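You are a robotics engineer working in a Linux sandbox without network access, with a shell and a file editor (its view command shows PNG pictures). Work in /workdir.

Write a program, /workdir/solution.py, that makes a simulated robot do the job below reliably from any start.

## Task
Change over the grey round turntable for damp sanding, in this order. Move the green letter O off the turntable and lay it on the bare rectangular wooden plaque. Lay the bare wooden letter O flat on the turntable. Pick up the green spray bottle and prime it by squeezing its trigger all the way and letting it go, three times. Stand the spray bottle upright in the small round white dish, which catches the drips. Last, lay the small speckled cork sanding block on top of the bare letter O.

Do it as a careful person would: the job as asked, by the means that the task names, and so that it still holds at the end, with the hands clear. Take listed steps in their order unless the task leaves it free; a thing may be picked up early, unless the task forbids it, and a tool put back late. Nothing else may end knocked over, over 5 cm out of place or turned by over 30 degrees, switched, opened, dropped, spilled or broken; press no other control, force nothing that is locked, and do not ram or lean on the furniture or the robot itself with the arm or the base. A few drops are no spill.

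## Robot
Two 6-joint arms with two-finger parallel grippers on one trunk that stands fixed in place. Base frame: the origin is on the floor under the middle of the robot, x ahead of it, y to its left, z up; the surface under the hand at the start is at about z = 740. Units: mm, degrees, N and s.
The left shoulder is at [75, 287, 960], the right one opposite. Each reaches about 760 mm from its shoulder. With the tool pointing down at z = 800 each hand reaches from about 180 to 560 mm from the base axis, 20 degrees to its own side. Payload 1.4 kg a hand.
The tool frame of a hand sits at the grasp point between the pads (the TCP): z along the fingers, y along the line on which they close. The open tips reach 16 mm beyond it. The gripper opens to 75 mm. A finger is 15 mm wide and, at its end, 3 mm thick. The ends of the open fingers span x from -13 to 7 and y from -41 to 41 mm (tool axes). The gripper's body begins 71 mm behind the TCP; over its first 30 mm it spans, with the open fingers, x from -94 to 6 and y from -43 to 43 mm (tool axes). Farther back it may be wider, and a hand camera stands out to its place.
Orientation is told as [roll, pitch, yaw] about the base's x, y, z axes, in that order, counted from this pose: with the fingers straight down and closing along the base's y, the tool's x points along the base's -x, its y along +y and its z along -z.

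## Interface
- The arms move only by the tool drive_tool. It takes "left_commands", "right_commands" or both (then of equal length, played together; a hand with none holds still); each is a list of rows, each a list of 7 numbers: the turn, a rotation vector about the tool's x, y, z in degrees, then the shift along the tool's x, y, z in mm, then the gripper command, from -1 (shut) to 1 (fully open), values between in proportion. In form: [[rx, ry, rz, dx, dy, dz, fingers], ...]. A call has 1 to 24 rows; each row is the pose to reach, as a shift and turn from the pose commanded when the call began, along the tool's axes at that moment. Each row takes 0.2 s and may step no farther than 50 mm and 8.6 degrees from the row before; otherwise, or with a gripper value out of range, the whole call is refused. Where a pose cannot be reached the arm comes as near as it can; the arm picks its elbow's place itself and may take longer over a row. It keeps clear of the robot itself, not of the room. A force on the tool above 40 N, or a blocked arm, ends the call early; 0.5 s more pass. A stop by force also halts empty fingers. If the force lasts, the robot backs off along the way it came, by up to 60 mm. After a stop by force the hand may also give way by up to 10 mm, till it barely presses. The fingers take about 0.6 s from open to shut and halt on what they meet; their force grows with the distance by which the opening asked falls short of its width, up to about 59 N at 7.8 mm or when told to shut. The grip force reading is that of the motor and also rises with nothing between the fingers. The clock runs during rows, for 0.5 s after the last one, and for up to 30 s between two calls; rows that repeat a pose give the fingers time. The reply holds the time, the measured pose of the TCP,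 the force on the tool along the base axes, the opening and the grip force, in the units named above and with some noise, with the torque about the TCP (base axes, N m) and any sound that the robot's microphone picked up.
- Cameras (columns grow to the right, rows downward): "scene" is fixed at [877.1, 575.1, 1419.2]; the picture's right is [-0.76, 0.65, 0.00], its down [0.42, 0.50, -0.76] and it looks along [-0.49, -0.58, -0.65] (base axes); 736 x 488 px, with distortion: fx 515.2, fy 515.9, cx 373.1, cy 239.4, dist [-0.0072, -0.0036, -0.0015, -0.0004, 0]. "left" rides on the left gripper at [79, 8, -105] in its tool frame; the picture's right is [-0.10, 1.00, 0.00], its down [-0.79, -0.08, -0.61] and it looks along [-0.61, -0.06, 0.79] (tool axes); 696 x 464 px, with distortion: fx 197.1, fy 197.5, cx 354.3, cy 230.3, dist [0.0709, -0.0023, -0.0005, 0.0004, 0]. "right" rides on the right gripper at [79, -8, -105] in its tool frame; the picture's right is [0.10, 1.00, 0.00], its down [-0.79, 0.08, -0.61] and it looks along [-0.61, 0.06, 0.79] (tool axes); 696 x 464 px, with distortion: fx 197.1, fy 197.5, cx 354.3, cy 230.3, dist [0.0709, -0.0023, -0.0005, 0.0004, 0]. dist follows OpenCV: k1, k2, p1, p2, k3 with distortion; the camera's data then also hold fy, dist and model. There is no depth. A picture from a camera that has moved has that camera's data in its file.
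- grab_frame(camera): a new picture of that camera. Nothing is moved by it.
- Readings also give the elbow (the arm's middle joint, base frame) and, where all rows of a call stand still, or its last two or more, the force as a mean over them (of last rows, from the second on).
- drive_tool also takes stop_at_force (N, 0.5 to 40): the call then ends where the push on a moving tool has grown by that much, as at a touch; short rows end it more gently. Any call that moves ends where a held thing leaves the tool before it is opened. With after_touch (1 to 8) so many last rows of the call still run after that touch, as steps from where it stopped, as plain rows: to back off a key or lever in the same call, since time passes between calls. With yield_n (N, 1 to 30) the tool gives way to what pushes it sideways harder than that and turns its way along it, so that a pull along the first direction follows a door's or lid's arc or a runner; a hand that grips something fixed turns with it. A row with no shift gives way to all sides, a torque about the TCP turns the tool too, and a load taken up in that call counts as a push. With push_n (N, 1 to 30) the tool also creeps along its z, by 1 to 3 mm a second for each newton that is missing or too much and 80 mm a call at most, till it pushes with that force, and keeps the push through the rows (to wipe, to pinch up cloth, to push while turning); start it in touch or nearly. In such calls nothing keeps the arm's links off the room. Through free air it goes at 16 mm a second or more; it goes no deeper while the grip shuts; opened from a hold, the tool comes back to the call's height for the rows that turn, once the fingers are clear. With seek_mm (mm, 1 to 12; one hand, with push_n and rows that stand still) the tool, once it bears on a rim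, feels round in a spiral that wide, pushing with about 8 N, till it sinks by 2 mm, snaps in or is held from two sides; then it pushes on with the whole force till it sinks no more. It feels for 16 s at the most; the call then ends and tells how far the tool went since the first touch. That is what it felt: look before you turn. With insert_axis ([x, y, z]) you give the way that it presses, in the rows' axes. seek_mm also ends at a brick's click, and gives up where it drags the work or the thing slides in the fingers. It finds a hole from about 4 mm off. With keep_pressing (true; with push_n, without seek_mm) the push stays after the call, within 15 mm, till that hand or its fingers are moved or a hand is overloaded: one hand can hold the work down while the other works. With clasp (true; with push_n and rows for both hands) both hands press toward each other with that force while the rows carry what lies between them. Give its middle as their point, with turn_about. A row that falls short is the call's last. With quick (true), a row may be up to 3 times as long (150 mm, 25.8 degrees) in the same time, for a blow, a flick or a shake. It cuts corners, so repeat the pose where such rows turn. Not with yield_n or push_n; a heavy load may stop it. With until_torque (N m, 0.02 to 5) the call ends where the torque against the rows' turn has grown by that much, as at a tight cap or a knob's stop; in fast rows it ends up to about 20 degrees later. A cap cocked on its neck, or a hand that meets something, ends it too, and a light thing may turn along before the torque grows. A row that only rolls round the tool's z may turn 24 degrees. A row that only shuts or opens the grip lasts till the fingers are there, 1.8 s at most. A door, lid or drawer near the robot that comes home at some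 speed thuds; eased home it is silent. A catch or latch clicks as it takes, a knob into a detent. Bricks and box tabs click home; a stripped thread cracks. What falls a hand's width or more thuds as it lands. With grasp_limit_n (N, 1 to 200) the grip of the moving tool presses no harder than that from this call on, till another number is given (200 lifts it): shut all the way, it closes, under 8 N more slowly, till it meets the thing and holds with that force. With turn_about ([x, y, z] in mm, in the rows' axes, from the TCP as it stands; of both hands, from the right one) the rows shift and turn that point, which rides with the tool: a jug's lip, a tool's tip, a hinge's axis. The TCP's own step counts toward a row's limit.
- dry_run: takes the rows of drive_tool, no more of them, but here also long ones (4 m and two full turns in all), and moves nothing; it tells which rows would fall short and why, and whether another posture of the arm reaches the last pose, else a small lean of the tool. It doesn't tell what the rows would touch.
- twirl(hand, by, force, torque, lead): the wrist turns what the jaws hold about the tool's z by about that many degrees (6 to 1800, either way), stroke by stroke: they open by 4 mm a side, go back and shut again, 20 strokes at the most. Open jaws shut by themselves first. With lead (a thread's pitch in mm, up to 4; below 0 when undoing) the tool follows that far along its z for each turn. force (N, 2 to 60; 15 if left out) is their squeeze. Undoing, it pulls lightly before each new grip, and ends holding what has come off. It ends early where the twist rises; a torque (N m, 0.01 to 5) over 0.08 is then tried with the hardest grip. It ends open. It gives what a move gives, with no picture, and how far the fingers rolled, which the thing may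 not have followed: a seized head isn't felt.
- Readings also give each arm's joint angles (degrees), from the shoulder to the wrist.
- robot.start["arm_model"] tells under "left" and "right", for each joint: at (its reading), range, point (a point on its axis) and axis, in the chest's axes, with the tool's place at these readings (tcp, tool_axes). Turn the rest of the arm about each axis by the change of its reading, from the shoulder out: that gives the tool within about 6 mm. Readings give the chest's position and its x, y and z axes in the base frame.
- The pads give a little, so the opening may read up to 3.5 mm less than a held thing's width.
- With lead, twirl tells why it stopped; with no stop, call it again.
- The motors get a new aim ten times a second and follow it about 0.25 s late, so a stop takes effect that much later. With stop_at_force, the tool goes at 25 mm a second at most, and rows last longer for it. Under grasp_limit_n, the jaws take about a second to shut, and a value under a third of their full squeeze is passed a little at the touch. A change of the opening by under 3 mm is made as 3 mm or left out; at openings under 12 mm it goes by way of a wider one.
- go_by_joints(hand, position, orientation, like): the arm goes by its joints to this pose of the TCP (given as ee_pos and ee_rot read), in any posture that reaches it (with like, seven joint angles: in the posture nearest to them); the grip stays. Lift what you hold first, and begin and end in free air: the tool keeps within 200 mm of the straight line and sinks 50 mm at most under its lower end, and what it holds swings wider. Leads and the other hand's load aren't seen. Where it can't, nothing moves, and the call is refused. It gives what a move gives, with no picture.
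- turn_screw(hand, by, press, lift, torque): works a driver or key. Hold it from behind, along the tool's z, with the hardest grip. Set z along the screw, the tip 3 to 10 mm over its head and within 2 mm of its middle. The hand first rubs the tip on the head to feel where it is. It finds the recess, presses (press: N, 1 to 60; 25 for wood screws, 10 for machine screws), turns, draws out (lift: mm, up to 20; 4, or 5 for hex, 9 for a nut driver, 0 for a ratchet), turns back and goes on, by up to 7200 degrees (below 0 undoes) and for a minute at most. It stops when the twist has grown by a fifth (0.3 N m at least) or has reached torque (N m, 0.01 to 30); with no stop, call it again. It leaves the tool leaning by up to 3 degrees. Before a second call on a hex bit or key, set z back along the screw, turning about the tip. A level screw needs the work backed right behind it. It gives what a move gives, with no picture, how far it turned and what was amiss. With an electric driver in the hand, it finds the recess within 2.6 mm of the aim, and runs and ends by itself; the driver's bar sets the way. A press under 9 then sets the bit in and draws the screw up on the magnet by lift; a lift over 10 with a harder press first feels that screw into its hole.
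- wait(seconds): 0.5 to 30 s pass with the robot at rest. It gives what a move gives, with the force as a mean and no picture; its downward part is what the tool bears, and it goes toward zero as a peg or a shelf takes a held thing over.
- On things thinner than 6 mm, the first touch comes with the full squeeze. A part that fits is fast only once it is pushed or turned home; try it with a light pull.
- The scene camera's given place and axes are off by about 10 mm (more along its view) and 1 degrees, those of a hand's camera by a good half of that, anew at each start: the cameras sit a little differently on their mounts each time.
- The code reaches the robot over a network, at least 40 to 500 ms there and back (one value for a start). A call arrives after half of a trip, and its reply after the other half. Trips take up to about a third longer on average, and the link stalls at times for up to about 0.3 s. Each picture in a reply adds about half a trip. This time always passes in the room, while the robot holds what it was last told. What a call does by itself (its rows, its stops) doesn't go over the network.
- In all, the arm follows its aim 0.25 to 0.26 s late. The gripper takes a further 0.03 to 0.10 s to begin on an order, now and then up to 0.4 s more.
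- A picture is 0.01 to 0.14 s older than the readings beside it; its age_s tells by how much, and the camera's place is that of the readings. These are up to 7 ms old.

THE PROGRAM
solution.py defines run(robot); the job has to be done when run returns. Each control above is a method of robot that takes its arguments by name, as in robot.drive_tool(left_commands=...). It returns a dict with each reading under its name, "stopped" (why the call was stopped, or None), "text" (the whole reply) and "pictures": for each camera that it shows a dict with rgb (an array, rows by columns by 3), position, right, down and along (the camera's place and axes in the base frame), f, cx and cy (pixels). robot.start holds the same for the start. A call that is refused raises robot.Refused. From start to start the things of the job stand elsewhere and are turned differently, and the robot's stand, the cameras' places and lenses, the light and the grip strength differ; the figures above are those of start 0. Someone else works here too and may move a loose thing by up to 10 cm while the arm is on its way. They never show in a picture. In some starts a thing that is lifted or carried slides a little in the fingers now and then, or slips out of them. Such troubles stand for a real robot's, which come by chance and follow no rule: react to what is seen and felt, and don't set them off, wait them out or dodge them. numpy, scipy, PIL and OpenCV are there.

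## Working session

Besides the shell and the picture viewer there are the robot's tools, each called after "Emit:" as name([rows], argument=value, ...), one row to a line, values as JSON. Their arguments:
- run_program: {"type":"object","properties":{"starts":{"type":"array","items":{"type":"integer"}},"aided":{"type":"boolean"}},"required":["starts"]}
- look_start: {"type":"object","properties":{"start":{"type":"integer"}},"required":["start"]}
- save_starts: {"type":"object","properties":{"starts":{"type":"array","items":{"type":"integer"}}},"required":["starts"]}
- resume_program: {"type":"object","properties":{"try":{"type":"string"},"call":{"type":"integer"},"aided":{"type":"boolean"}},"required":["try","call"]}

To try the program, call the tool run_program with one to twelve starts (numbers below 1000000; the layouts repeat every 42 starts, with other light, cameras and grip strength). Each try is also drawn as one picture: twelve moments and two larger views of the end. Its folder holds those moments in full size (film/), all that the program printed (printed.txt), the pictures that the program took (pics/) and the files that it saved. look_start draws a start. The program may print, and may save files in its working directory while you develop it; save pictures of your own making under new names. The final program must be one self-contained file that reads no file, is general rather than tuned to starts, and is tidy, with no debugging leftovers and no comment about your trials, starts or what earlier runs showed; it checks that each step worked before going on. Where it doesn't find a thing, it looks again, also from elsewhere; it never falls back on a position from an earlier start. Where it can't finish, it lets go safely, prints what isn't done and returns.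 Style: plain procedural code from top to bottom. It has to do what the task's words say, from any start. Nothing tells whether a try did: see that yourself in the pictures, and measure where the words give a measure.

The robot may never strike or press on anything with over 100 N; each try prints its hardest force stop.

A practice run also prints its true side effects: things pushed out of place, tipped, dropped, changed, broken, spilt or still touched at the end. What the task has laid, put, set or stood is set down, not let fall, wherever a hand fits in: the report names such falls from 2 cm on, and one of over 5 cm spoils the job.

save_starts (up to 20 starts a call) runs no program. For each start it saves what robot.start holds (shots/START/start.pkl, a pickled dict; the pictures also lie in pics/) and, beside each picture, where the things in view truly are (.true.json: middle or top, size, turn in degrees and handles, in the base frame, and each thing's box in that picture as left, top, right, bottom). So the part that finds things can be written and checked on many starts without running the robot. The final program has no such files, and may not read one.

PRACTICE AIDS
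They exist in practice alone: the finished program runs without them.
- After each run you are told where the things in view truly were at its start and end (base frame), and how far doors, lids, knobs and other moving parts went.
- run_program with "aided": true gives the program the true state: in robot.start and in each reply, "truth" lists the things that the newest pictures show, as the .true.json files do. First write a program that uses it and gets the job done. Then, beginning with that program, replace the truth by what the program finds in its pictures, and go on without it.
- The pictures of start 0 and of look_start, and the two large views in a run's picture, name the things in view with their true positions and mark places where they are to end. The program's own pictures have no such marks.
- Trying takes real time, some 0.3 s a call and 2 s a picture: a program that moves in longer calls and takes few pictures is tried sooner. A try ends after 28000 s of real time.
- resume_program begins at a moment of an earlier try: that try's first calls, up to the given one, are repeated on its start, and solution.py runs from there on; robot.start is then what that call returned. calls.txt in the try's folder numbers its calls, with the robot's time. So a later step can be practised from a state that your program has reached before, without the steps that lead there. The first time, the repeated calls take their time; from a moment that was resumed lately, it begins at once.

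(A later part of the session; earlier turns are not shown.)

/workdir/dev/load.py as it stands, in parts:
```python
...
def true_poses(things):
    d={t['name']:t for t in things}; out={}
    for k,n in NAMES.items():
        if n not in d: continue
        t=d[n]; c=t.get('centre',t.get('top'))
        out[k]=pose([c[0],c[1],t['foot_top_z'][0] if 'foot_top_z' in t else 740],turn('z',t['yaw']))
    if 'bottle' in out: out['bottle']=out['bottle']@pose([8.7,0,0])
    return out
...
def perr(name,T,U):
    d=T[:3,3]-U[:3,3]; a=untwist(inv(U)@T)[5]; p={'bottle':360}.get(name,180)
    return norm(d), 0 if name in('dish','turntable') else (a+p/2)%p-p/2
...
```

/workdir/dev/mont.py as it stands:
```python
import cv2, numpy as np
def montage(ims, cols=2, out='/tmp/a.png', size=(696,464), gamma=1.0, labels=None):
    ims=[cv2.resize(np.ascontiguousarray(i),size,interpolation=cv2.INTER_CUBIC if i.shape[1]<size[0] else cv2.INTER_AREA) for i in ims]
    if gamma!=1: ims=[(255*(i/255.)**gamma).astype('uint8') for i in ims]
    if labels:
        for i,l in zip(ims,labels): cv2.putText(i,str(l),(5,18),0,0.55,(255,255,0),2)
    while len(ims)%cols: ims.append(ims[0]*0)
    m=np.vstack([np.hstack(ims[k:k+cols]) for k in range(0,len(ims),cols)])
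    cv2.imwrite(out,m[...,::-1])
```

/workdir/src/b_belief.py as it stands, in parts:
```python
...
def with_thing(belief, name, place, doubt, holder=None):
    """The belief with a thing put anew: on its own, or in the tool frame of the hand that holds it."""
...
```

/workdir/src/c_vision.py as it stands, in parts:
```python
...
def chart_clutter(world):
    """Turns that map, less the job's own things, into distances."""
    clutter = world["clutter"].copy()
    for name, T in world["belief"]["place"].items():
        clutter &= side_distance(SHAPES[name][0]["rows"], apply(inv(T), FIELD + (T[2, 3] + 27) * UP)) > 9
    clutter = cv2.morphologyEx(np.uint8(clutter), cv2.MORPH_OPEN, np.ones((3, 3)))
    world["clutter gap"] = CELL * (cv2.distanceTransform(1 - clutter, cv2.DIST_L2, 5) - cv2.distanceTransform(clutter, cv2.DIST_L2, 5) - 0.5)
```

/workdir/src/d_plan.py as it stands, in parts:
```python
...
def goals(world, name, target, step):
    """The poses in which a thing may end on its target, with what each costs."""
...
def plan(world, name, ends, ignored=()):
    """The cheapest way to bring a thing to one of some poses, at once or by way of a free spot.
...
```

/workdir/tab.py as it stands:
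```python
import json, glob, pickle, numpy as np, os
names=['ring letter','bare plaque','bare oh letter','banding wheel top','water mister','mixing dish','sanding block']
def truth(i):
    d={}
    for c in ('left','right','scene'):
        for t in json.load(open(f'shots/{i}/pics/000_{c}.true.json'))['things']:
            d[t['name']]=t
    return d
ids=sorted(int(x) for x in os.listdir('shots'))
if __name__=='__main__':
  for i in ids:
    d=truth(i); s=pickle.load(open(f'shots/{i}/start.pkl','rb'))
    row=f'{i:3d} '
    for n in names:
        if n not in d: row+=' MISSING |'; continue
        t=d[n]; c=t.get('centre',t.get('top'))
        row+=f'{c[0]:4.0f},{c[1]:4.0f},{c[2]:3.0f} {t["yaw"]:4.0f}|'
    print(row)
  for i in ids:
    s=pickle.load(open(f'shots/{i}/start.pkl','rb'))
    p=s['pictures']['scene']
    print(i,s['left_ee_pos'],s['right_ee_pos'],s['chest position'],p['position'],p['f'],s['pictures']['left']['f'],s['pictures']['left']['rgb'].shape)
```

```bash
cd /workdir && cat src/d_plan.py; cat dev/load.py; cat dev/t7.py
```

```text
# ---------------------------------------------------------------- clearance
# For planning, a hand is a set of balls in its tool frame: x, y, z, radius and the gap it likes.

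HAND_BALLS = ([(88, y, -126, 14, 25) for y in (-7, 7)] + [(55, 0, -127, 10, 25), (20, 0, -127, 12, 25)]
              + [(-44, 0, z, 32, 30) for z in (-125, -160, -195)]
              + [(x, y, -82, 24, 25) for x in (-12, -45, -78) for y in (-27, 27)])
FINGER_BALLS = [(-8, 12, -50, 15, 15), (-40, 12, -52, 15, 15), (-70, 12, -58, 15, 15), (-3, 6, -25, 9, 10),
                (-28, 6, -26, 9, 10), (1, 3, -6, 5, 7), (-15, 3, -4, 5, 7), (2, 2, 11, 4, 6), (-5, 2, 7, 4, 6)]
ARM_BALLS = [(0.6, 40), (1, 48), (1.25, 42), (1.5, 40), (1.75, 40), (2, 42), (2.5, 42), (3, 42)]
CLUTTER_TOP = TABLE + 36
HOVER = 60
LOADS = {name: cloud(name, 22) for name in THINGS}


def balls(belief, hand, angles, opening):
    """The middles, radii and wanted gaps of the balls that stand for a hand and its arm."""
    T, joints = true_arm(belief, hand, angles)
    own = np.array(HAND_BALLS + [(x, side * (y + opening / 2), *rest) for x, y, *rest in FINGER_BALLS for side in (-1, 1)])
    along, radii = np.array(ARM_BALLS).T
    shares = np.maximum(0, 1 - np.abs(along[:, None] - np.arange(4)))
    return (np.concatenate([apply(T, own[:, :3]), shares @ joints], -2),
            np.r_[own[:, 3], radii], np.r_[own[:, 4], np.full(len(radii), 35)])


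def obstacles(world, *ignored):
    belief = world["belief"]
    return [("stand", np.eye(4))] + [(name, T) for name, T in belief["place"].items()
                                     if name not in ignored and not belief["holder"][name]]


def clutter_gap(world, points):
    cell = np.clip(np.rint((points[..., :2] - FIELD[0, 0, :2]) / CELL), 0, np.array(FIELD.shape[:2]) - 1).astype(int)
    return corner_distance(world["clutter gap"][cell[..., 0], cell[..., 1]], points[..., 2] - CLUTTER_TOP)


def arm_gaps(world, hand, angles, opening, solids):
    """For each ball its gap to known things, table and own arm, its gap to other things, and the gap it likes."""
    points, radii, wanted = balls(world["belief"], hand, angles, opening)
    known = np.minimum(distance(solids, points, 85), points[..., 2] - TABLE)
    count = len(HAND_BALLS)
    shoulder = np.array([60, 300 * SIDE[hand], 900])
    for own in (shoulder, shoulder + 60 * UP, (shoulder + 2 * points[..., -8:-7, :]) / 3, points[..., -8:-7, :]):
        known[..., :count] = np.minimum(known[..., :count], norm(points[..., :count, :] - own, axis=-1) - 45)
    return known - radii, clutter_gap(world, points) - radii, wanted


def posture_cost(world, hand, poses, opening, solids, way=HOVER * UP):
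    """What it costs in reach and clearance to bring a tool to each pose from a way off; inf if it can't."""
    flat = poses.reshape(-1, 4, 4)
    way = np.broadcast_to(way, poses.shape[:-2] + (3,)).reshape(-1, 3)
    cost = np.zeros(len(flat))
    for share in (0, 1):
        live = np.flatnonzero(np.isfinite(cost))
        angles, margin = readings_for(world["belief"], hand, pose(share * way[live]) @ flat[live])
        cost[live] = np.maximum(cost[live], np.where(margin > 2, 6 * ramp(margin, 22, 2) ** 2, np.inf))
        live, angles = live[margin > 2], angles[margin > 2]
        for part_of in np.array_split(np.arange(len(live)), 1 + len(live) // 20000):
            known, other, wanted = arm_gaps(world, hand, angles[part_of], opening, solids)
            tight = np.where(known > 1.5, 10 * ramp(known, wanted, 2) ** 2, np.inf).max(-1, initial=0)
            tight += 12 * (ramp(other, 0.6 * wanted, -6) ** 2).max(-1, initial=0)
            cost[live[part_of]] += tight * (1 - 0.6 * share)
    return cost.reshape(poses.shape[:-2])


def resting_cost(world, name, poses, solids, wanted):
    """What it costs in clearance to lower a thing to each pose."""
    points = apply(poses, LOADS[name])
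    known = np.min([distance(solids, points + height * UP, wanted).min(-1) for height in (2, 25, 50)], 0)
    other = clutter_gap(world, points).min(-1)
    return np.where(known > 2, 12 * ramp(known, wanted, 0) ** 2, np.inf) + 14 * ramp(other, 0.6 * wanted, -8) ** 2


# ---------------------------------------------------------------- grasps and goals

def pinch(point, heading, tilt, depth):
    """The tool pose that sinks the pads to a depth round a point of a top face, and their length there."""
    T = pointing([0, 0, 0], heading, tilt)
    pad = apply(T, PAD)
    sunk = pad[:, 2] < pad[:, 2].min() + depth
    forwards = np.array([np.cos(np.radians(heading)), np.sin(np.radians(heading)), 0])
    span = pad[sunk] @ forwards
    return pose(point - forwards * (span.min() + span.max()) / 2 - (pad[:, 2].min() + depth) * UP) @ T, np.ptp(span)


PAD = np.array([(x, 0, z + 1) for z in np.arange(-45, 14.5) for x in (6, np.interp(z, *np.array(FINGER).T[:2]))])
TILTS = (-15, 0, 15, 27, 36, 42, 47, 52, 56, 60, 64)


def letter_grasps():
    """Across the wall of an O, with one finger in its hole. The straight sides hold best."""
    places = [((37, y), 90, 58 - 2 * abs(y), 0) for y in (-11, 0, 11)]
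    places += [((37.5 * np.cos(np.radians(a)), 21 + 37 * np.sin(np.radians(a))), 90 + a, 29, 2.5) for a in range(18, 180, 18)]
    for (x, y), heading, room, cost in places:
        for side in (1, -1):
            for back in (0, 180):
                for tilt in TILTS:
                    for depth, shallow in ((21, 0), (15, 1.5)):
                        T, length = pinch([side * x, side * y, 31], heading + back, tilt, depth)
                        if length < room:
                            yield T, cost + shallow + 1.5 * ramp(abs(tilt - 20), 20, 45)


def block_grasps():
    for x in (-25, -12, 0, 12, 25):
        for heading in (0, 180):
            for tilt in TILTS:
                for depth, shallow in ((20, 0), (14, 1.5)):
                    yield pinch([x, 0, 30], heading, tilt, depth)[0], (x / 18) ** 2 + shallow + ramp(abs(tilt - 20), 20, 45)


def bottle_grasps():
    """Across the head, which leaves the trigger and the collar free for the other hand."""
    for x in (-14, -2, 10):
        for heading in (0, 180):
            for tilt in range(-10, 76, 5):
                yield pinch([x, 0, 223], heading, tilt, 25)[0], ((x + 2) / 10) ** 2 + 2 * ramp(abs(tilt - 30), 15, 45)


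def neck_grasps():
    """For a bottle that lies on its side."""
    for T in LYING:
        for heading in (90, -90):
            for tilt in (-30, -15, 0, 15):
                yield inv(T) @ pinch(apply(T, np.array([[0, 0, 158]]))[0] + 13 * UP, heading, tilt, 27)[0], 0


def gather(grasps):
    return tuple(np.array(column) for column in zip(*grasps))


GRASPS = {"green O": gather(letter_grasps()), "bare O": gather(letter_grasps()), "block": gather(block_grasps()),
          "bottle": gather(bottle_grasps()), "fallen bottle": gather(neck_grasps())}
WIDTHS = {"green O": 36, "bare O": 36, "block": 62, "bottle": 26}
OPENINGS = {"green O": 64, "bare O": 64, "block": 75, "bottle": 70}


def upright(T):
    return T[2, 2] > np.cos(np.radians(20))


def goals(world, name, target, step):
    """The poses in which a thing may end on its target, with what each costs."""
    base = world["belief"]["place"][target]
    if target == "plaque":
        along, across = np.arange(-36, 37, 12 * step / 10), np.arange(-39, 40, 3)
    else:
        along = across = {"turntable": [-30, -15, 0, 15, 30], "bare O": [-10, 0, 10], "dish": [0]}[target]
    x, y, heading = np.meshgrid(along, across, np.arange(0, 360, step), indexing="ij")
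    poses = base @ pose(np.stack([x, y, 0 * x + TOPS[target]], -1), turn("z", heading.ravel()).reshape(x.shape + (3, 3)))
    crooked = {"plaque": 7 * ramp(np.abs(heading % 180 - 90), 0, 45), "bare O": ramp(np.abs(heading % 180 - 90), 0, 45)}
    cost = (x ** 2 + y ** 2) / {"plaque": 100, "turntable": 200}.get(target, 40) + crooked.get(target, 0)
    cost = cost + resting_cost(world, name, poses, obstacles(world, name, target, *CARRIERS.get(target, ())), 10)
    keep = np.isfinite(cost) & (np.argsort(np.argsort(cost, 1), 1) < 3) & (cost < cost.min() + 25)
    return poses[keep], cost[keep]


def free_spots(world, name, solids):
    """Poses among the job's things at which a thing can be put down for a while, with their costs."""
    belief = world["belief"]
    hull = cv2.convexHull(np.float32(world["first places"]))
    places = np.array([p for p in FIELD[::7, ::7].reshape(-1, 3) if cv2.pointPolygonTest(hull, tuple(p[:2]), True) > -20])
    places = np.vstack([places + TABLE * UP, thing_pose(world, name)[:3, 3] * [1, 1, 0]])
    places[-1, 2] = ground(belief, name, places[-1:])[0]
    poses = pose(places[:, None], turn("z", np.arange(0, 360 if name == "bottle" else 180, 22.5)))
    cost = resting_cost(world, name, poses, solids, 30)
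    if places[-1, 2] > TABLE + 40:
        cost[-1] = 0
    return poses[cost < 6], cost[cost < 6]


def plan(world, name, ends, ignored=()):
    """The cheapest way to bring a thing to one of some poses, at once or by way of a free spot.

    Returns the cost, the hand, its grasp and the spot to go to first, if any.
    """
    now, solids, opening = world["belief"]["place"][name], obstacles(world, name, *ignored), OPENINGS[name]
    grasps, grasp_cost = GRASPS[name]
    first, first_cost = GRASPS[name if upright(now) or name != "bottle" else "fallen bottle"]
    first_cost = first_cost + sum(8 * ramp(np.max(np.divide(apart(first, failed), [[25]] * 2), 0), 1, 0)
                                  for failed in world["failed grasps"].get(name, ()))
    taking = {hand: first_cost + posture_cost(world, hand, now @ first, opening, solids) for hand in SIDE}

    def leaving(hand, holds):
        return (posture_cost(world, hand, ends[0] @ holds[:, None], opening - 12, solids) + ends[1]).min(1, initial=np.inf)

    options = [(np.inf, None, None, None)]
    for hand in SIDE:
        able = np.flatnonzero(taking[hand] < taking[hand].min() + 25)
        if len(able) and first is grasps:
            total = taking[hand][able] + leaving(hand, grasps[able])
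            options.append((total.min(), hand, grasps[able[total.argmin()]], None))
    if min(option[0] for option in options) > ends[1].min(initial=0) + REGRASP + 4:
        spots, spot_cost = free_spots(world, name, solids)
        onwards = np.full(len(spots), np.inf)
        for hand in SIDE:
            rest = grasp_cost + leaving(hand, grasps)
            able = np.argsort(rest)[:60]
            total = posture_cost(world, hand, spots[:, None] @ grasps[able], opening, solids) + rest[able]
            onwards = np.minimum(onwards, total.min(1))
        useful = np.argsort(onwards + spot_cost)[:150]
        for hand in SIDE if len(useful) else ():
            able = np.argsort(taking[hand])[:200]
            total = posture_cost(world, hand, spots[useful, None] @ first[able], opening, solids) + taking[hand][able]
            total += (onwards + spot_cost)[useful, None] + REGRASP
            spot, grasp = np.unravel_index(total.argmin(), total.shape)
            options.append((total.min(), hand, first[able[grasp]], spots[useful[spot]]))
    return min(options, key=lambda option: option[0])


REGRASP = 8
import sys,pickle,time,glob,os; sys.path.insert(0,'dev'); sys.path.insert(0,'.')
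exec(compile(''.join(open(f).read() for f in sorted(glob.glob('/workdir/src/[a-f]_*.py'))),'all','exec'))
from tab import truth, ids
from mont import montage
np.set_printoptions(precision=1,suppress=True,linewidth=200)
NAMES={'green O':'ring letter','bare O':'bare oh letter','plaque':'bare plaque','block':'sanding block','dish':'mixing dish','turntable':'banding wheel top','bottle':'water mister'}
def true_poses(things):
    d={t['name']:t for t in things}; out={}
    for k,n in NAMES.items():
        if n not in d: continue
        t=d[n]; c=t.get('centre',t.get('top'))
        out[k]=pose([c[0],c[1],t['foot_top_z'][0] if 'foot_top_z' in t else 740],turn('z',t['yaw']))
    if 'bottle' in out: out['bottle']=out['bottle']@pose([8.7,0,0])
    return out
def rpose(r,hand): return pose(r[hand+'_ee_pos'],turn('xyz',r[hand+'_ee_rot'])@DOWN)
def mkworld(s):
    w={'belief':first_belief(),'angles':{h:backward(h,rpose(s,h))[0] for h in SIDE},'width':{h:s[h+'_width'] for h in SIDE}}
    w['mount']={h:inv(rpose(s,h))@prepare(h,s['pictures'][h])['pose'] for h in SIDE}
    w.update({'last angles':dict(w['angles']),'touched':set(),'witnesses':{n:set() for n in THINGS},'clutter':np.ones(FIELD.shape[:2],bool),'failed grasps':{}})
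    return w
def perr(name,T,U):
    d=T[:3,3]-U[:3,3]; a=untwist(inv(U)@T)[5]; p={'bottle':360}.get(name,180)
    return norm(d), 0 if name in('dish','turntable') else (a+p/2)%p-p/2
def draw(w,b,v,rgb,names,zoom=2):
    im=cv2.resize(rgb,None,fx=zoom,fy=zoom,interpolation=cv2.INTER_CUBIC)
    e=expected_edges(w,b,v,names)
    if e:
      for p,c in zip(e['pixel'],e['crease']): cv2.circle(im,tuple(int(x) for x in np.round(((p+.5)*zoom-.5)*16)),14,(0,0,255) if c else (255,0,0),-1,cv2.LINE_AA,4)
    return im
import sys; sys.path.insert(0,'dev')
from load import *
def job(i):
    s=pickle.load(open(f'shots/{i}/start.pkl','rb')); w=mkworld(s); W=true_poses(truth(i).values()); t=time.time()
    V=[prepare(c,s['pictures'][c]) for c in ('scene','left','right')]
    for v in V: study(w,v,[n for n in THINGS if len(w['witnesses'][n])<2 and (v is V[0] or not w['witnesses'][n])],True)
    for v in V: carve(w,v)
    chart_clutter(w); P=w['belief']['place']; w['first places']=[T[:2,3] for T in P.values()]
    pickle.dump(w,open(f'/tmp/w{i}.pkl','wb'))
    return f'{i:2d} '+'|'.join(f'{n[:3]} {len(w["witnesses"][n])} '+('%3.0f %3.0f'%perr(n,P[n],W[n]) if n in P and n in W else '   -   ') for n in THINGS)+f' {w["belief"]["error"][[9,12,24,27]]} {time.time()-t:.0f}s'
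if __name__=='__main__':
    from multiprocessing import Pool
    for l in Pool(2).imap(job,ids): print(l)
```

```bash
cd /workdir && cat dev/kin0.py; cat dev/explore3.py; cat tab.py; cat dev/mont.py; ls /tmp/w*.pkl | wc -l; ls runs; cat shots/0/pics/*scene*.true.json | head -80
```

```text
import pickle
import numpy as np
from scipy.spatial.transform import Rotation

DOWN = np.diag([-1.0, 1.0, -1.0])
SIDE = {"left": 1.0, "right": -1.0}
LOW = np.array([-148.0, -88, 2, -88, 2, -118]); HIGH = np.array([173.0, 118, 175, 88, 178, 118])
FORE = np.hypot(60, 245); BEND = np.arctan2(60, 245)

def pose(R, p):
    T = np.eye(4); T[:3, :3] = R; T[:3, 3] = p
    return T

def read_pose(r, hand):
    return pose(Rotation.from_euler("xyz", r[hand + "_ee_rot"], degrees=True).as_matrix() @ DOWN, r[hand + "_ee_pos"])

def read_q(r, hand):
    return np.delete(np.array(r[hand + "_joint angles"], float), 2)

def fk(hand, q):
    q = np.radians(np.atleast_2d(q)); s = SIDE[hand]
    a = -s * q[:, 0]; o = np.zeros(len(q))
    r = np.stack([np.cos(a), np.sin(a), o], 1); t = np.stack([-np.sin(a), np.cos(a), o], 1); k = np.array([0, 0, 1.0])
    d = lambda p: np.sin(p)[:, None] * r + np.cos(p)[:, None] * k
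    sh = np.array([60, 300 * s, 960]) + 20 * r
    el = sh + 264 * d(q[:, 1]); wp = el + FORE * d(q[:, 1] + q[:, 2] - BEND)
    p = q[:, 1] + q[:, 2] + q[:, 3]; u = d(p); n = d(p + np.pi / 2)
    w = wp + 74 * u
    z = -s * np.cos(q[:, 4])[:, None] * t + np.sin(q[:, 4])[:, None] * u
    x = np.cos(q[:, 5])[:, None] * n - s * np.sin(q[:, 5])[:, None] * np.cross(z, n)
    T = np.tile(np.eye(4), (len(q), 1, 1))
    T[:, :3, 0] = x; T[:, :3, 1] = np.cross(z, x); T[:, :3, 2] = z; T[:, :3, 3] = w + 166.3 * z + 44 * x
    return T, np.stack([sh, el, wp, w], 1)

def ik(hand, T):
    T = np.asarray(T).reshape(-1, 4, 4); s = SIDE[hand]
    x, z = T[:, :3, 0], T[:, :3, 2]
    w = T[:, :3, 3] - 166.3 * z - 44 * x - np.array([60, 300 * s, 960])
    a = np.arctan2(w[:, 1], w[:, 0]); o = np.zeros(len(a))
    r = np.stack([np.cos(a), np.sin(a), o], 1); t = np.stack([-np.sin(a), np.cos(a), o], 1); k = np.array([0, 0, 1.0])
    q5 = np.arccos(np.clip(-s * (z * t).sum(1), -1, 1))
    p = np.arctan2((z * r).sum(1), z[:, 2]); p = np.where(p < -np.pi / 2, p + 2 * np.pi, p)
    n = np.cos(p)[:, None] * r - np.sin(p)[:, None] * k
    q6 = np.arctan2(-s * (x * np.cross(z, n)).sum(1), (x * n).sum(1))
    h = np.hypot(w[:, 0], w[:, 1]) - 20 - 74 * np.sin(p); v = w[:, 2] - 74 * np.cos(p)
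    L = np.hypot(h, v)
    e = np.arccos(np.clip((L ** 2 - 264 ** 2 - FORE ** 2) / (2 * 264 * FORE), -1, 1))
    q2 = np.arctan2(h, v) - np.arctan2(FORE * np.sin(e), 264 + FORE * np.cos(e)); q3 = e + BEND
    q = np.degrees(np.stack([-s * a, q2, q3, p - q2 - q3, q5, q6], 1))
    margin = np.minimum(np.minimum(q - LOW, HIGH - q).min(1), 264 + FORE - L)
    return q, margin

def tool(p, az, tilt, roll=0):
    R = Rotation.from_euler("ZY", [az, -tilt], degrees=True).as_matrix() @ DOWN @ Rotation.from_euler("z", roll, degrees=True).as_matrix()
    return pose(R, p)

def go(robot, hand, T):
    e = Rotation.from_matrix(T[:3, :3] @ DOWN).as_euler("xyz", degrees=True)
    q = ik(hand, T)[0][0]
    return robot.go_by_joints(hand=hand, position=[float(v) for v in T[:3, 3]], orientation=[float(v) for v in e], like=[float(v) for v in np.insert(q, 2, 0)])

def rows_to(A, Bs, grip=1.0):
    out = []
    for B in Bs:
        D = np.linalg.inv(A) @ B
        out.append([*map(float, Rotation.from_matrix(D[:3, :3]).as_rotvec(degrees=True)), *map(float, D[:3, 3]), grip])
    return out
def err(A, B):
    return np.r_[A[:3, 3] - B[:3, 3], Rotation.from_matrix(A[:3, :3] @ B[:3, :3].T).as_rotvec(degrees=True)]
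def run(robot):
    np.set_printoptions(precision=1, suppress=True, linewidth=200)
    first = abs(robot.start['left_ee_pos'][0] - 259.4) < 0.3
    T = tool([620, -300, 950], 0, 55); r = go(robot, 'right', T)
    if first: print(r['text'][:200])
    for m in (20, 10, 5, 2, 0, -5, -15, -30):
        U = T.copy()
        for k in range(5): U[0, 3] += ik('right', U)[1][0] - m if k else 100
        d = robot.dry_run(right_commands=rows_to(T, [U]))
        print('margin', m, round(U[0, 3]), d['text'][:230].replace('\n', ' '))
    if not first: return
    for m in (60, 6, 2):
        U = tool([700, -300, 900], 0, 55)
        for k in range(6): U[0, 3] += (ik('right', U)[1][0] - m) if m < 20 else 0
        r = go(robot, 'right', U @ pose(np.eye(3), [0, 0, -60])); A = U @ pose(np.eye(3), [0, 0, -60])
        r = robot.drive_tool(right_commands=rows_to(A, [A @ pose(np.eye(3), [0, 0, s]) for s in (15, 30, 45, 60)])); A = U.copy()
        for k in range(8):
            M = read_pose(r, 'right'); print(m, k, err(M, U), read_q(r, 'right') - ik('right', A)[0][0], r['stopped'])
            B = pose(U[:3, :3] @ M[:3, :3].T @ A[:3, :3], A[:3, 3] + U[:3, 3] - M[:3, 3])
            r = robot.drive_tool(right_commands=rows_to(A, [B])); A = B
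    B = pose(np.eye(3), [400, 0, 900]) @ pose(Rotation.from_euler('z', 135, degrees=True).as_matrix(), [0, 0, 0])
    go(robot, 'right', tool([300, -300, 1050], 45, 70))
    H = B @ tool([0, 0, 206], 180, 45); r = go(robot, 'left', H)
    r = robot.drive_tool(left_commands=[[0, 0, 0, 0, 0, 0, -0.3]])
    S = B @ tool([-15, 0, 150], -90, 90); A = S @ pose(np.eye(3), [0, 0, -90]); go(robot, 'right', A)
    d = robot.dry_run(right_commands=rows_to(A, [A @ pose(np.eye(3), [0, 0, s]) for s in range(10, 130, 10)])); print(d['text'][:900])
    r = robot.drive_tool(right_commands=rows_to(A, [A @ pose(np.eye(3), [0, 0, s]) for s in range(10, 100, 10)])); print(r['text'][:300]); print(err(read_pose(r, 'right'), S))
    r = robot.drive_tool(right_commands=[[0, 0, 0, 0, 0, 0, 0.2]]); print(r['stopped'], r['right_width'])
    for c in ('left', 'right', 'scene'): robot.grab_frame(camera=c)
    r = robot.drive_tool(right_commands=[[0, 0, 0, -s, 0, 0, 0.2] for s in range(4, 40, 4)], stop_at_force=8); print(r['stopped'], err(read_pose(r, 'right'), S))
import json, glob, pickle, numpy as np, os
names=['ring letter','bare plaque','bare oh letter','banding wheel top','water mister','mixing dish','sanding block']
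def truth(i):
    d={}
    for c in ('left','right','scene'):
        for t in json.load(open(f'shots/{i}/pics/000_{c}.true.json'))['things']:
            d[t['name']]=t
    return d
ids=sorted(int(x) for x in os.listdir('shots'))
if __name__=='__main__':
  for i in ids:
    d=truth(i); s=pickle.load(open(f'shots/{i}/start.pkl','rb'))
    row=f'{i:3d} '
    for n in names:
        if n not in d: row+=' MISSING |'; continue
        t=d[n]; c=t.get('centre',t.get('top'))
        row+=f'{c[0]:4.0f},{c[1]:4.0f},{c[2]:3.0f} {t["yaw"]:4.0f}|'
    print(row)
  for i in ids:
    s=pickle.load(open(f'shots/{i}/start.pkl','rb'))
    p=s['pictures']['scene']
    print(i,s['left_ee_pos'],s['right_ee_pos'],s['chest position'],p['position'],p['f'],s['pictures']['left']['f'],s['pictures']['left']['rgb'].shape)
import cv2, numpy as np
def montage(ims, cols=2, out='/tmp/a.png', size=(696,464), gamma=1.0, labels=None):
    ims=[cv2.resize(np.ascontiguousarray(i),size,interpolation=cv2.INTER_CUBIC if i.shape[1]<size[0] else cv2.INTER_AREA) for i in ims]
    if gamma!=1: ims=[(255*(i/255.)**gamma).astype('uint8') for i in ims]
    if labels:
        for i,l in zip(ims,labels): cv2.putText(i,str(l),(5,18),0,0.55,(255,255,0),2)
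    while len(ims)%cols: ims.append(ims[0]*0)
    m=np.vstack([np.hstack(ims[k:k+cols]) for k in range(0,len(ims),cols)])
    cv2.imwrite(out,m[...,::-1])
46
004_start0
005_start0
006_start0
006_start1
006_start11
006_start8
007_start0
007_start11
{"time_s": 0.0, "things": [{"name": "ring letter", "centre": [608.0, -172.0, 813.0], "size": [110.0, 150.0, 31.0], "yaw": 1.0, "tilt": 0, "foot_top_z": [798.0, 829.0], "box": [187, 185, 265, 247]}, {"name": "bare plaque", "centre": [688.0, -22.0, 749.0], "size": [170.0, 110.0, 18.0], "yaw": -38.0, "tilt": 0, "foot_top_z": [740.0, 758.0], "box": [178, 277, 286, 336]}, {"name": "bare oh letter", "centre": [337.0, -218.0, 755.0], "size": [110.0, 150.0, 31.0], "yaw": 6.0, "tilt": 0, "foot_top_z": [740.0, 771.0], "box": [296, 153, 361, 194]}, {"name": "banding wheel top", "top": [601.0, -163.0, 798.0], "size": [152.0, 152.0], "yaw": -135.0}, {"name": "water mister", "centre": [524.0, 80.0, 852.0], "size": [99.0, 52.0, 225.0], "yaw": 149.0, "tilt": 0, "foot_top_z": [740.0, 965.0], "box": [307, 188, 375, 305]}, {"name": "small spray bottle trigger", "centre": [550.0, 64.0, 920.0], "handles": [[556.0, 60.0, 915.0]], "moves": "turns", "axis": [0.52, 0.85, 0.0], "pivot": [547.0, 66.0, 943.0], "now": -0.0, "shut_open": [0.0, 20.0], "box": [317, 211, 326, 234]}, {"name": "mixing dish", "centre": [591.0, 282.0, 754.0], "size": [104.0, 101.0, 28.0], "yaw": -137.0, "tilt": 0, "foot_top_z": [740.0, 768.0], "box": [360, 355, 432, 419]}, {"name": "sanding block", "centre": [311.0, -3.0, 755.0], "size": [110.0, 62.0, 30.0], "yaw": 140.0, "tilt": 0, "foot_top_z": [740.0, 770.0], "box": [376, 203, 431, 232]}, {"name": "jar lid", "centre": [319.0, -624.0, 819.0], "size": [68.0, 67.0, 14.0], "yaw": 160.0, "tilt": 0, "foot_top_z": [812.0, 826.0], "box":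 [227, 78, 255, 95]}, {"name": "stencilled tee letter", "centre": [222.0, -365.0, 755.0], "size": [106.0, 150.0, 31.0], "yaw": -135.0, "tilt": 0, "foot_top_z": [740.0, 771.0], "box": [298, 116, 361, 149]}, {"name": "mosaic letter", "centre": [135.0, -457.0, 755.0], "size": [114.0, 150.0, 31.0], "yaw": -135.0, "tilt": 0, "foot_top_z": [740.0, 771.0], "box": [308, 93, 363, 125]}, {"name": "sage paint jar", "centre": [319.0, -624.0, 782.0], "size": [72.0, 71.0, 83.0], "yaw": 160.0, "tilt": 0, "foot_top_z": [740.0, 823.0], "box": [229, 89, 259, 118]}, {"name": "tub lid", "centre": [81.0, -632.0, 789.0], "size": [115.0, 113.0, 9.0], "yaw": 171.0, "tilt": 0, "foot_top_z": [785.0, 794.0], "box": [294, 62, 334, 81]}, {"name": "grey paintbrush", "centre": [457.0, -532.0, 746.0], "size": [200.0, 12.0, 12.0], "yaw": -57.0, "tilt": 1, "foot_top_z": [738.0, 754.0], "box": [181, 135, 252, 150]}, {"name": "filler tub", "centre": [81.0, -632.0, 765.0], "size": [102.0, 99.0, 50.0], "yaw": 171.0, "tilt": 0, "foot_top_z": [740.0, 790.0], "box": [298, 77, 331, 93]}, {"name": "crumpled glove", "centre": [423.0, -648.0, 746.0], "corners": [[444.0, -696.0, 746.0], [481.0, -658.0, 747.0], [419.0, -596.0, 745.0], [369.0, -639.0, 741.0]], "top_z": 758.0, "box": [176, 112, 240, 135]}]}
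```

View /workdir/start0/pics/000_scene.png

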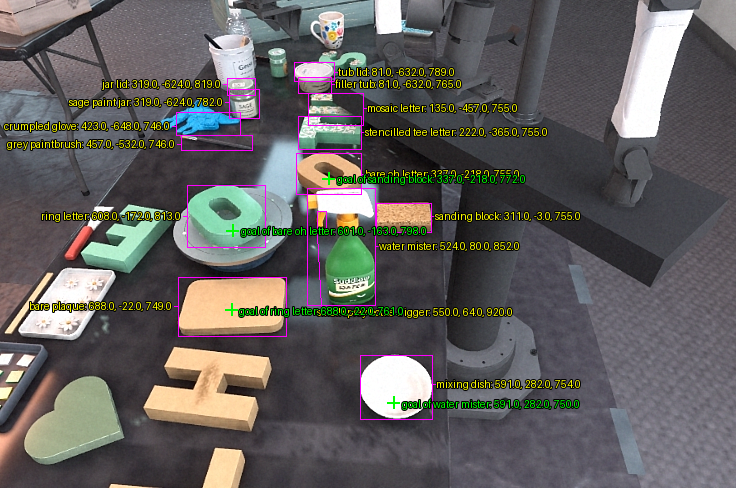

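```bash
cd /workdir && export OMP_NUM_THREADS=1 && python tab.py | head -46 && cat > dev/t8.py <<'E'
import sys; sys.path.insert(0,'dev')
from load import *
def desc(T):
    z=T[:3,2]; return 'h%4.0f t%3.0f'%(np.degrees(np.arctan2(z[1],z[0])),np.degrees(np.arccos(-z[2])))
def job(i):
    w=pickle.load(open(f'/tmp/w{i}.pkl','rb')); W=true_poses(truth(i).values())
    for n in THINGS:
        if n not in w['belief']['place'] or perr(n,w['belief']['place'][n],W[n])[0]>20:
            w['belief']=with_thing(w['belief'],n,W[n],RESTING)
    chart_clutter(w); w['first places']=[T[:2,3] for T in w['belief']['place'].values()]
    out=f'{i:2d} '
    for name,target in (('green O','plaque'),('bare O','turntable'),('bottle','dish'),('block','bare O')):
        t=time.time()
        ends=goals(w,name,target,10)
        c,hand,grasp,spot=plan(w,name,ends)
        out+=f'| {name[:3]} {ends[1].min(initial=99):4.1f} {c:4.1f} {str(hand)[:1]} {"R" if spot is not None else " "} {time.time()-t:3.0f}s'
        if name=='green O' and c>15:
            c2,h2,g2,s2=plan(w,name,ends,('bottle',)); out+=f'(nob {c2:4.1f} {str(h2)[:1]} {"R" if s2 is not None else " "})'
        if len(ends[1]): w['belief']=with_thing(w['belief'],name,ends[0][ends[1].argmin()],RESTING)
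    return out
if __name__=='__main__':
    from multiprocessing import Pool
    for l in Pool(2).imap(job,[int(a) for a in sys.argv[1:]] or ids): print(l,flush=True)
E
time python dev/t8.py 0 1 2 3
```

```text
  0  608,-172,813    1| 688, -22,749  -38| 337,-218,755    6| 601,-163,798 -135| 524,  80,852  149| 591, 282,754 -137| 311,  -3,755  140|
  1  626,  18,813 -170| 670, 169,749    9| 507,-190,755  -83| 640,  10,798  -90| 445,  98,852   96| 419, 363,754  143| 293,-114,755   82|
  2  584,-195,813   47| 657,   8,749  -46| 386,-273,755   77| 601,-163,798 -135| 560, 185,852 -135| 748, 258,754 -132| 299,  29,755   20|
  3  582,-170,813  100| 698,   8,749  134| 284,-106,755 -150| 601,-163,798 -135| 487, 198,852 -139| 691, 291,754  -17| 517,  14,755  109|
  4  661,-146,813  -32| 718,  20,749  -49| 416,-215,755 -104| MISSING | 492, 164,852  146| 748, 313,754   11| 395,  43,755 -142|
  5  622,-162,813   68| 687,  -4,749  135| 346,-260,755 -128| 601,-163,798 -135| 541, 209,852 -122| 702, 243,754  -41| 346, -54,755  144|
  6  678, -59,813 -116| 627, 120,749    6| 491,-260,755 -157| 690, -40,798  -90| 335,  61,852   87| 346, 192,754 -104| 482, -34,755 -154|
  7  575,-247,813  127| 665, -76,749  141| 389,-372,755  -51| 601,-233,798 -135| 389,  81,852 -132| 563, 130,754  158| 446,-114,755 -124|
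  8  666, -17,813   93| 627, 164,749  172| 422,-186,755  -10| 640,  10,798  -90| 277,  10,852   52| 411, 385,754 -104| 412,  95,755   21|
  9  606,-143,813  112| 664, -18,749  -48| 429,-227,755  -44| 601,-163,798 -135| 559, 150,852  121| 649, 318,754   -9| 331,-124,755 -145|
 10  609,-135,813   57| 716, -33,749  149| 284,-158,755   62| 601,-163,798 -135| 474, 176,852    2| 631, 231,754  -79| 445,   0,755  149|
 11  574,-153,813   46| 673,  10,749  115| 383,-136,755 -147| 601,-163,798 -135| 429,  80,852   77| 721, 262,754  127| 304,  13,755  -91|
 12  579, 363,813   22| 560, 560,749    0| 399, 139,755  164| 590, 360,798  -90| 266, 372,853   -1| 379, 618,754    7| 396, 352,755 -157|
 13  588, 282,813   -7| 574, 492,749  179| 306, 106,755   45| 590, 310,798  -90| 413, 486,852   38| 332, 622,754   44| 329, 291,755  163|
 14  637,-146,813   59| 699,  43,749  -32| 415,-235,755  140| 636,-127,798 -135| 540, 228,852  123| 760, 279,754  133| 430,  30,755   59|
 15  549,-184,813 -163| 675, -66,749  121| 238,-168,755   38| 566,-198,798 -135| 416, -90,852   84| 610, 287,754  172| 321,  75,755 -133|
 16  687,  -8,813   15| 604, 153,749 -176| 601,-290,755 -164| 690, -40,798  -90| 348, -23,852  143| 467, 321,754 -118| 366,-184,755   49|
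 17  614,-175,813 -104| 678,   1,749  -56| 312,-156,755   55| 601,-163,798 -135| 431, 112,852  122| 598, 304,754 -120| 332,  37,755 -135|
 18  570,-164,813   52| 689,  22,749  -44| 283,-160,755  -81| 601,-163,798 -135| 494,  97,852  -58| 655, 289,754   43| 406,  14,755  156|
 19  597,-148,813  -51| 703, -20,749  151| 342,-216,755  157| 601,-163,798 -135| 437,  -8,852   46| 634, 167,754   52| 330,  13,755 -115|
 20  568,-155,813 -130| 692,  -3,749  -49| 382,-233,755 -119| 601,-163,798 -135| 468,  97,852  120| 576, 201,754  -15| 298, -28,755 -158|
 21  559, 341,813   -3| 573, 530,749  158| 325, 153,755  -97| 540, 360,798  -90| 356, 547,852 -175| 207, 560,754  178| 218, 351,755  145|
 22  618,-157,813   34| 663,  13,749  126| 368,-181,755   58| 601,-163,798 -135| 381,  55,852  125| 595, 211,754 -124| 481, -33,755  132|
 23  643,-114,813  137| 678,  97,749  135| 295, -87,755 -174| 636,-127,798 -135| 380,  69,852   56| 612, 302,754 -105| 486, -31,755 -100|
 24  585,-169,813  136| 689,   9,749  -55| 356,-228,755   52| MISSING | 422,  77,852  -25| 588, 222,754 -106| 489, -57,755  -34|
 25  687, -18,813  -42| 635, 137,749    4| 587,-224,755   28| 690, -40,798  -90| 367,  63,852 -174| 442, 345,754  -60| 511, -54,755  173|
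 26  503, 303,813  177| 579, 490,749  174| 386,  91,755  -12| 540, 310,798  -90| 389, 471,852  103| 312, 641,754  -61| 301, 360,755   81|
 27  547,-197,813 -143| 654, -47,749  117| 304,-232,755 -117| 566,-198,798 -135| 544,  85,852  -72| 488, 235,754  -47| 264, -47,755   79|
 29  605,-146,813   21| 726, -47,749  -61| 280, -83,755   29| 601,-163,798 -135| 586,  71,852  -37| 554, 258,754  109| 422, -16,755 -153|
 30  586,-165,813  145| 721,   0,749  -45| 315,-172,755  -57| 601,-163,798 -135| 513, 114,852  -60| 572, 251,754  154| 443, -79,755  155|
 31  637, -98,813  -29| 711,  35,749  -28| 308, -64,755 -125| 636,-127,798 -135| 524, 112,852  -45| 568, 231,754    5| 375, 100,755 -170|
 32  571, 364,813   33| 627, 510,749 -177| 493,  82,755   91| 590, 360,798  -90| 251, 450,852 -129| 280, 601,754  -76| 262, 282,755   48|
 33  538, 332,813   43| 510, 501,749   -7| 368,  83,755   11| 540, 310,798  -90| 202, 466,852    1| 286, 662,754  137| 328, 283,755 -162|
 34  615,-147,813 -172| 728, -44,749  -63| 397,-115,755  167| 601,-163,798 -135| 470, 178,852  -33| 610, 245,754  -46| 293,  12,755 -128|
 35  617,  11,813   93| 602, 169,749    5| 578,-240,755   29| 640,  10,798  -90| 295,  70,852  -24| 404, 292,754   18| 320,-106,755  117|
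 36  299,-587,813  -38| 510,-560,749  -90|  98,-514,755  173| 310,-590,798  180| 390,-383,852  128| 603,-374,754   -4| 268,-229,755 -153|
 37  631,-230,813 -129| 726, -80,749  137| 277,-153,755  -44| 636,-198,798 -135| 595,  51,852  163| 738, 222,754  171| 442, -91,755  -21|
 38  573,-228,813   49| 695, -90,749  -28| 345,-204,755  112| 601,-233,798 -135| 414,  78,852  -23| 575,  94,754  117| 433, -93,755  132|
 39  570, 328,813 -171| 560, 510,749    0| 561,  91,755 -108| 590, 310,798  -90| 425, 335,852  176| 344, 523,754  163| 291, 321,755  172|
 40  502, 321,813    2| 604, 499,749    8| 446,  51,755   64| 540, 310,798  -90| 256, 402,852 -167| 184, 646,754  179| 304, 215,755   86|
 41  559, 292,813  161| 591, 490,749    0| 365,  95,755 -163| 540, 310,798  -90| 207, 432,852  -81| 341, 519,754    4| 311, 300,755  154|
 42  608,-172,813    1| 688, -22,749  -38| 337,-218,755    6| 601,-163,798 -135| 524,  80,852  149| 591, 282,754 -137| 311,  -3,755  140|
 43  626,  18,813 -170| 670, 169,749    9| 507,-190,755  -83| 640,  10,798  -90| 445,  97,852   96| 419, 363,754  143| 293,-114,755   82|
 84  608,-173,813    1| 688, -22,749  -38| 337,-218,755    6| 601,-163,798 -135| 524,  80,852  149| 591, 281,754 -137| 311,  -3,755  140|
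 85  626,  18,813 -170| 670, 169,749    9| 507,-190,755  -83| 640,  10,798  -90| 445,  97,852   96| 419, 363,754  143| 293,-114,755   82|
 86  584,-195,813   47| 657,   8,749  -46| 386,-273,755   77| 601,-163,798 -135| 560, 185,852 -135| 748, 258,754 -132| 299,  29,755   20|
 0 | gre  0.8  8.3 r     0s| bar  0.0  0.0 r     1s| bot  0.0  0.0 l     0s| blo  0.0  1.2 r     0s
 1 | gre  3.7  6.8 l     0s| bar  0.0  0.4 r     1s| bot  0.0  0.0 l     0s| blo  0.0  1.7 l     0s
 2 | gre  0.5  6.0 r     0s| bar  0.0  0.0 r     1s| bot  0.0  2.0 l     0s| blo  0.0  6.4 r     0s
 3 | gre  0.0 11.6 l     0s| bar  0.0  0.0 r     1s| bot  0.0  0.7 l     0s| blo  0.0  8.5 l     0sException ignored on flushing sys.stdout:
BrokenPipeError: [Errno 32] Broken pipe

real	0m3.413s
user	0m5.252s
sys	0m0.417s
```

```bash
cd /workdir && export OMP_NUM_THREADS=1 && time python dev/t8.py
```

```text
 0 | gre  0.8  8.3 r     0s| bar  0.0  0.0 r     1s| bot  0.0  0.0 l     0s| blo  0.0  1.2 r     0s
 1 | gre  3.7  6.8 l     0s| bar  0.0  0.4 r     1s| bot  0.0  0.0 l     0s| blo  0.0  1.7 l     0s
 2 | gre  0.5  6.0 r     0s| bar  0.0  0.0 r     1s| bot  0.0  2.0 l     0s| blo  0.0  6.4 r     0s
 3 | gre  0.0 11.6 l     0s| bar  0.0  0.0 r     1s| bot  0.0  0.7 l     0s| blo  0.0  8.5 l     0smultiprocessing.pool.RemoteTraceback: 
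"""
Traceback (most recent call last):
  File "/workdir/dev/t8.py", line 8, in job
    if n not in w['belief']['place'] or perr(n,w['belief']['place'][n],W[n])[0]>20:
                                                                       ~^^^
KeyError: 'turntable'
"""

The above exception was the direct cause of the following exception:

Traceback (most recent call last):
  File "/workdir/dev/t8.py", line 23, in <module>
    for l in Pool(2).imap(job,[int(a) for a in sys.argv[1:]] or ids): print(l,flush=True)
             ~~~~~~~~~~~~^^^^^^^^^^^^^^^^^^^^^^^^^^^^^^^^^^^^^^^^^^^
KeyError: 'turntable'

real	0m3.429s
user	0m5.894s
sys	0m0.437s
```

```bash
cd /workdir && export OMP_NUM_THREADS=1 && sed -i "s/if n not in w\['belief'\]\['place'\] or perr(n,w\['belief'\]\['place'\]\[n\],W\[n\])\[0\]>20:/if n in W and (n not in w['belief']['place'] or perr(n,w['belief']['place'][n],W[n])[0]>20):/" dev/t8.py && time python dev/t8.py
```

```text
 0 | gre  0.8  8.3 r     0s| bar  0.0  0.0 r     1s| bot  0.0  0.0 l     0s| blo  0.0  1.2 r     0s
 1 | gre  3.7  6.8 l     0s| bar  0.0  0.4 r     1s| bot  0.0  0.0 l     0s| blo  0.0  1.7 l     0s
 2 | gre  0.5  6.0 r     0s| bar  0.0  0.0 r     1s| bot  0.0  2.0 l     0s| blo  0.0  6.4 r     0s
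 3 | gre  0.0 11.6 l     0s| bar  0.0  0.0 r     1s| bot  0.0  0.7 l     0s| blo  0.0  8.5 l     0s
 4 | gre  1.6 20.5 r R   1s(nob 16.6 r R)| bar  0.0  0.0 r     1s| bot  0.0  2.0 l     0s| blo  0.0  0.9 r     0s
 5 | gre  0.1  5.1 r     0s| bar  0.0  0.0 r     1s| bot  0.0  1.3 l     0s| blo  0.0  0.7 r     0s
 6 | gre  0.8  4.1 l     0s| bar  0.0  4.2 r     0s| bot  0.0  0.0 l     0s| blo  0.0  8.6 r     0s
 7 | gre  1.4  5.1 r     0s| bar  0.0  0.0 r     1s| bot  0.0  1.7 r     0s| blo  0.0  0.5 r     0s
 8 | gre  5.5  7.4 l     0s| bar  0.0  0.3 l     1s| bot  0.0  2.4 l     0s| blo  0.0  1.7 l     0s
 9 | gre  5.8 10.6 r     0s| bar  0.0  0.0 r     1s| bot  0.0  0.5 l     0s| blo  0.0  0.6 r     0s
10 | gre  0.4  8.2 l     0s| bar  0.0  1.8 r     1s| bot  0.0  0.0 l     0s| blo  0.0  0.5 r     0s
11 | gre  0.4  1.6 l     0s| bar  0.0  0.0 r     1s| bot  0.0  2.9 l     0s| blo  0.0  0.5 r     0s
12 | gre  0.0  0.1 l     1s| bar  0.0  0.0 l     2s| bot  0.0  0.0 l     0s| blo  0.0 11.6 l     0s
13 | gre  0.0  3.2 l     1s| bar  0.0  0.0 l     1s| bot  0.0  0.0 l     0s| blo  0.0  1.6 l     0s
14 | gre  0.0  8.4 r     0s| bar  0.0  0.0 r     1s| bot  0.0  3.5 l     0s| blo  0.0  1.1 r     0s
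15 | gre  1.3  9.1 l     0s| bar  0.0  0.3 r     1s| bot  0.0  0.3 l     0s| blo  0.0  0.6 r     0s
16 | gre  0.0  4.7 l     0s| bar  0.0  2.2 r     0s| bot  0.0  0.0 l     0s| blo  0.0  5.4 r     0s
17 | gre  0.8  6.0 r     0s| bar  0.0  0.0 r     1s| bot  0.0  0.0 l     0s| blo  0.0  0.3 r     0s
18 | gre  0.0  7.5 r     0s| bar  0.0  2.5 r     0s| bot  0.0  0.5 l     0s| blo  0.0  1.0 r     0s
19 | gre  0.1  9.2 r     0s| bar  0.0  0.0 r     1s| bot  0.0  8.3 r R   0s| blo  0.0  0.3 r     0s
20 | gre  0.0  5.0 r     0s| bar  0.0  0.0 r     1s| bot  0.0  0.0 l     0s| blo  0.0  8.2 r     0s
21 | gre  0.7  2.0 l     1s| bar  0.0  0.0 l     1s| bot  0.0  0.0 l     0s| blo  0.0  1.2 l     0s
22 | gre  0.1  5.9 r     0s| bar  0.0  0.0 r     1s| bot  0.0  0.0 l     0s| blo  0.0  0.5 r     0s
23 | gre  0.0 13.6 l     3s| bar  0.0  0.0 r     1s| bot  0.0  8.0 r R   0s| blo  0.0  3.0 r     0s
24 | gre  0.0 11.4 r R   1s| bar  0.0  0.0 r     1s| bot  0.0  0.0 l     0s| blo  0.0  0.9 r     0s
25 | gre  0.0 10.9 r     0s| bar  0.0  4.0 r     0s| bot  0.0  0.0 l     0s| blo  0.0  4.4 r     0s
26 | gre  0.0  0.1 l     1s| bar  0.0  0.0 l     2s| bot  0.0  2.8 l     0s| blo  0.0  0.4 l     0s
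27 | gre  1.9  6.2 r     1s| bar  0.0  0.0 r     1s| bot  0.0  0.3 l     0s| blo  0.0  0.2 r     0s
29 | gre  0.9 33.4 r     1s(nob 13.4 l  )| bar  0.0  0.0 r     1s| bot  0.0  0.3 l     0s| blo  0.0  0.7 r     0s
30 | gre  0.0 11.5 r     0s| bar  0.0  0.0 r     1s| bot  0.0  0.0 l     0s| blo  0.0  0.5 r     0s
31 | gre  0.0 23.0 r     1s(nob 12.8 r R)| bar  0.0  0.1 r     0s| bot  0.0  0.0 l     0s| blo  0.0  1.3 r     0s
32 | gre 10.6 12.4 l     2s| bar  0.0  0.0 l     1s| bot  0.0  0.0 l     0s| blo  0.0  5.4 l     0s
33 | gre  0.0  0.0 l     2s| bar  0.0  0.0 l     2s| bot  0.0  0.0 l     0s| blo  0.0  0.7 l     0s
34 | gre  0.4 14.6 r     1s| bar  0.0  0.0 r     1s| bot  0.0  0.0 l     0s| blo  0.0  1.2 r     0s
35 | gre  1.6  1.7 l     1s| bar  0.0  0.4 r     0s| bot  0.0  0.0 l     0s| blo  0.0  1.6 l     0s
36 | gre  0.0  0.0 r     2s| bar  0.0  1.1 r     1s| bot  0.0  0.0 r     0s| blo  0.0  0.8 r     0s
37 | gre  7.8 30.8 r     0s(nob 27.9 r  )| bar  0.0  0.3 r     0s| bot  0.0  2.5 l     0s| blo  0.0  1.1 r     0s
38 | gre  0.4  4.7 r     0s| bar  0.0  0.0 r     1s| bot  0.0  0.0 l     0s| blo  0.0  0.5 r     0s
39 | gre  0.0  2.5 l     1s| bar  0.0  0.0 l     1s| bot  0.0  0.0 l     0s| blo  0.0  5.1 l     0s
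40 | gre  0.0  0.0 l     2s| bar  0.0  0.0 l     2s| bot  0.0  0.0 l     0s| blo  0.0  0.4 l     0s
41 | gre  0.0  0.0 l     1s| bar  0.0  0.0 l     2s| bot  0.0  1.5 l     0s| blo  0.0  1.0 l     0s
42 | gre  1.9  8.6 r     0s| bar  0.0  0.0 r     1s| bot  0.0  0.0 l     0s| blo  0.0  1.2 r     0s
43 | gre  5.3  8.7 l     0s| bar  0.0  0.4 r     0s| bot  0.0  0.0 l     0s| blo  0.0  1.7 l     0s
84 | gre  1.3  8.3 r     0s| bar  0.0  0.0 r     1s| bot  0.0  0.0 l     0s| blo  0.0  0.4 r     0s
85 | gre  3.7  6.7 l     0s| bar  0.0  1.5 r     0s| bot  0.0  0.0 l     0s| blo  0.0  2.8 l     0s
86 | gre  0.4  6.3 r     0s| bar  0.0  0.0 r     1s| bot  0.0  2.0 l     0s| blo  0.0  8.7 l R   1s
real	0m44.248s
user	1m21.665s
sys	0m3.139s
```

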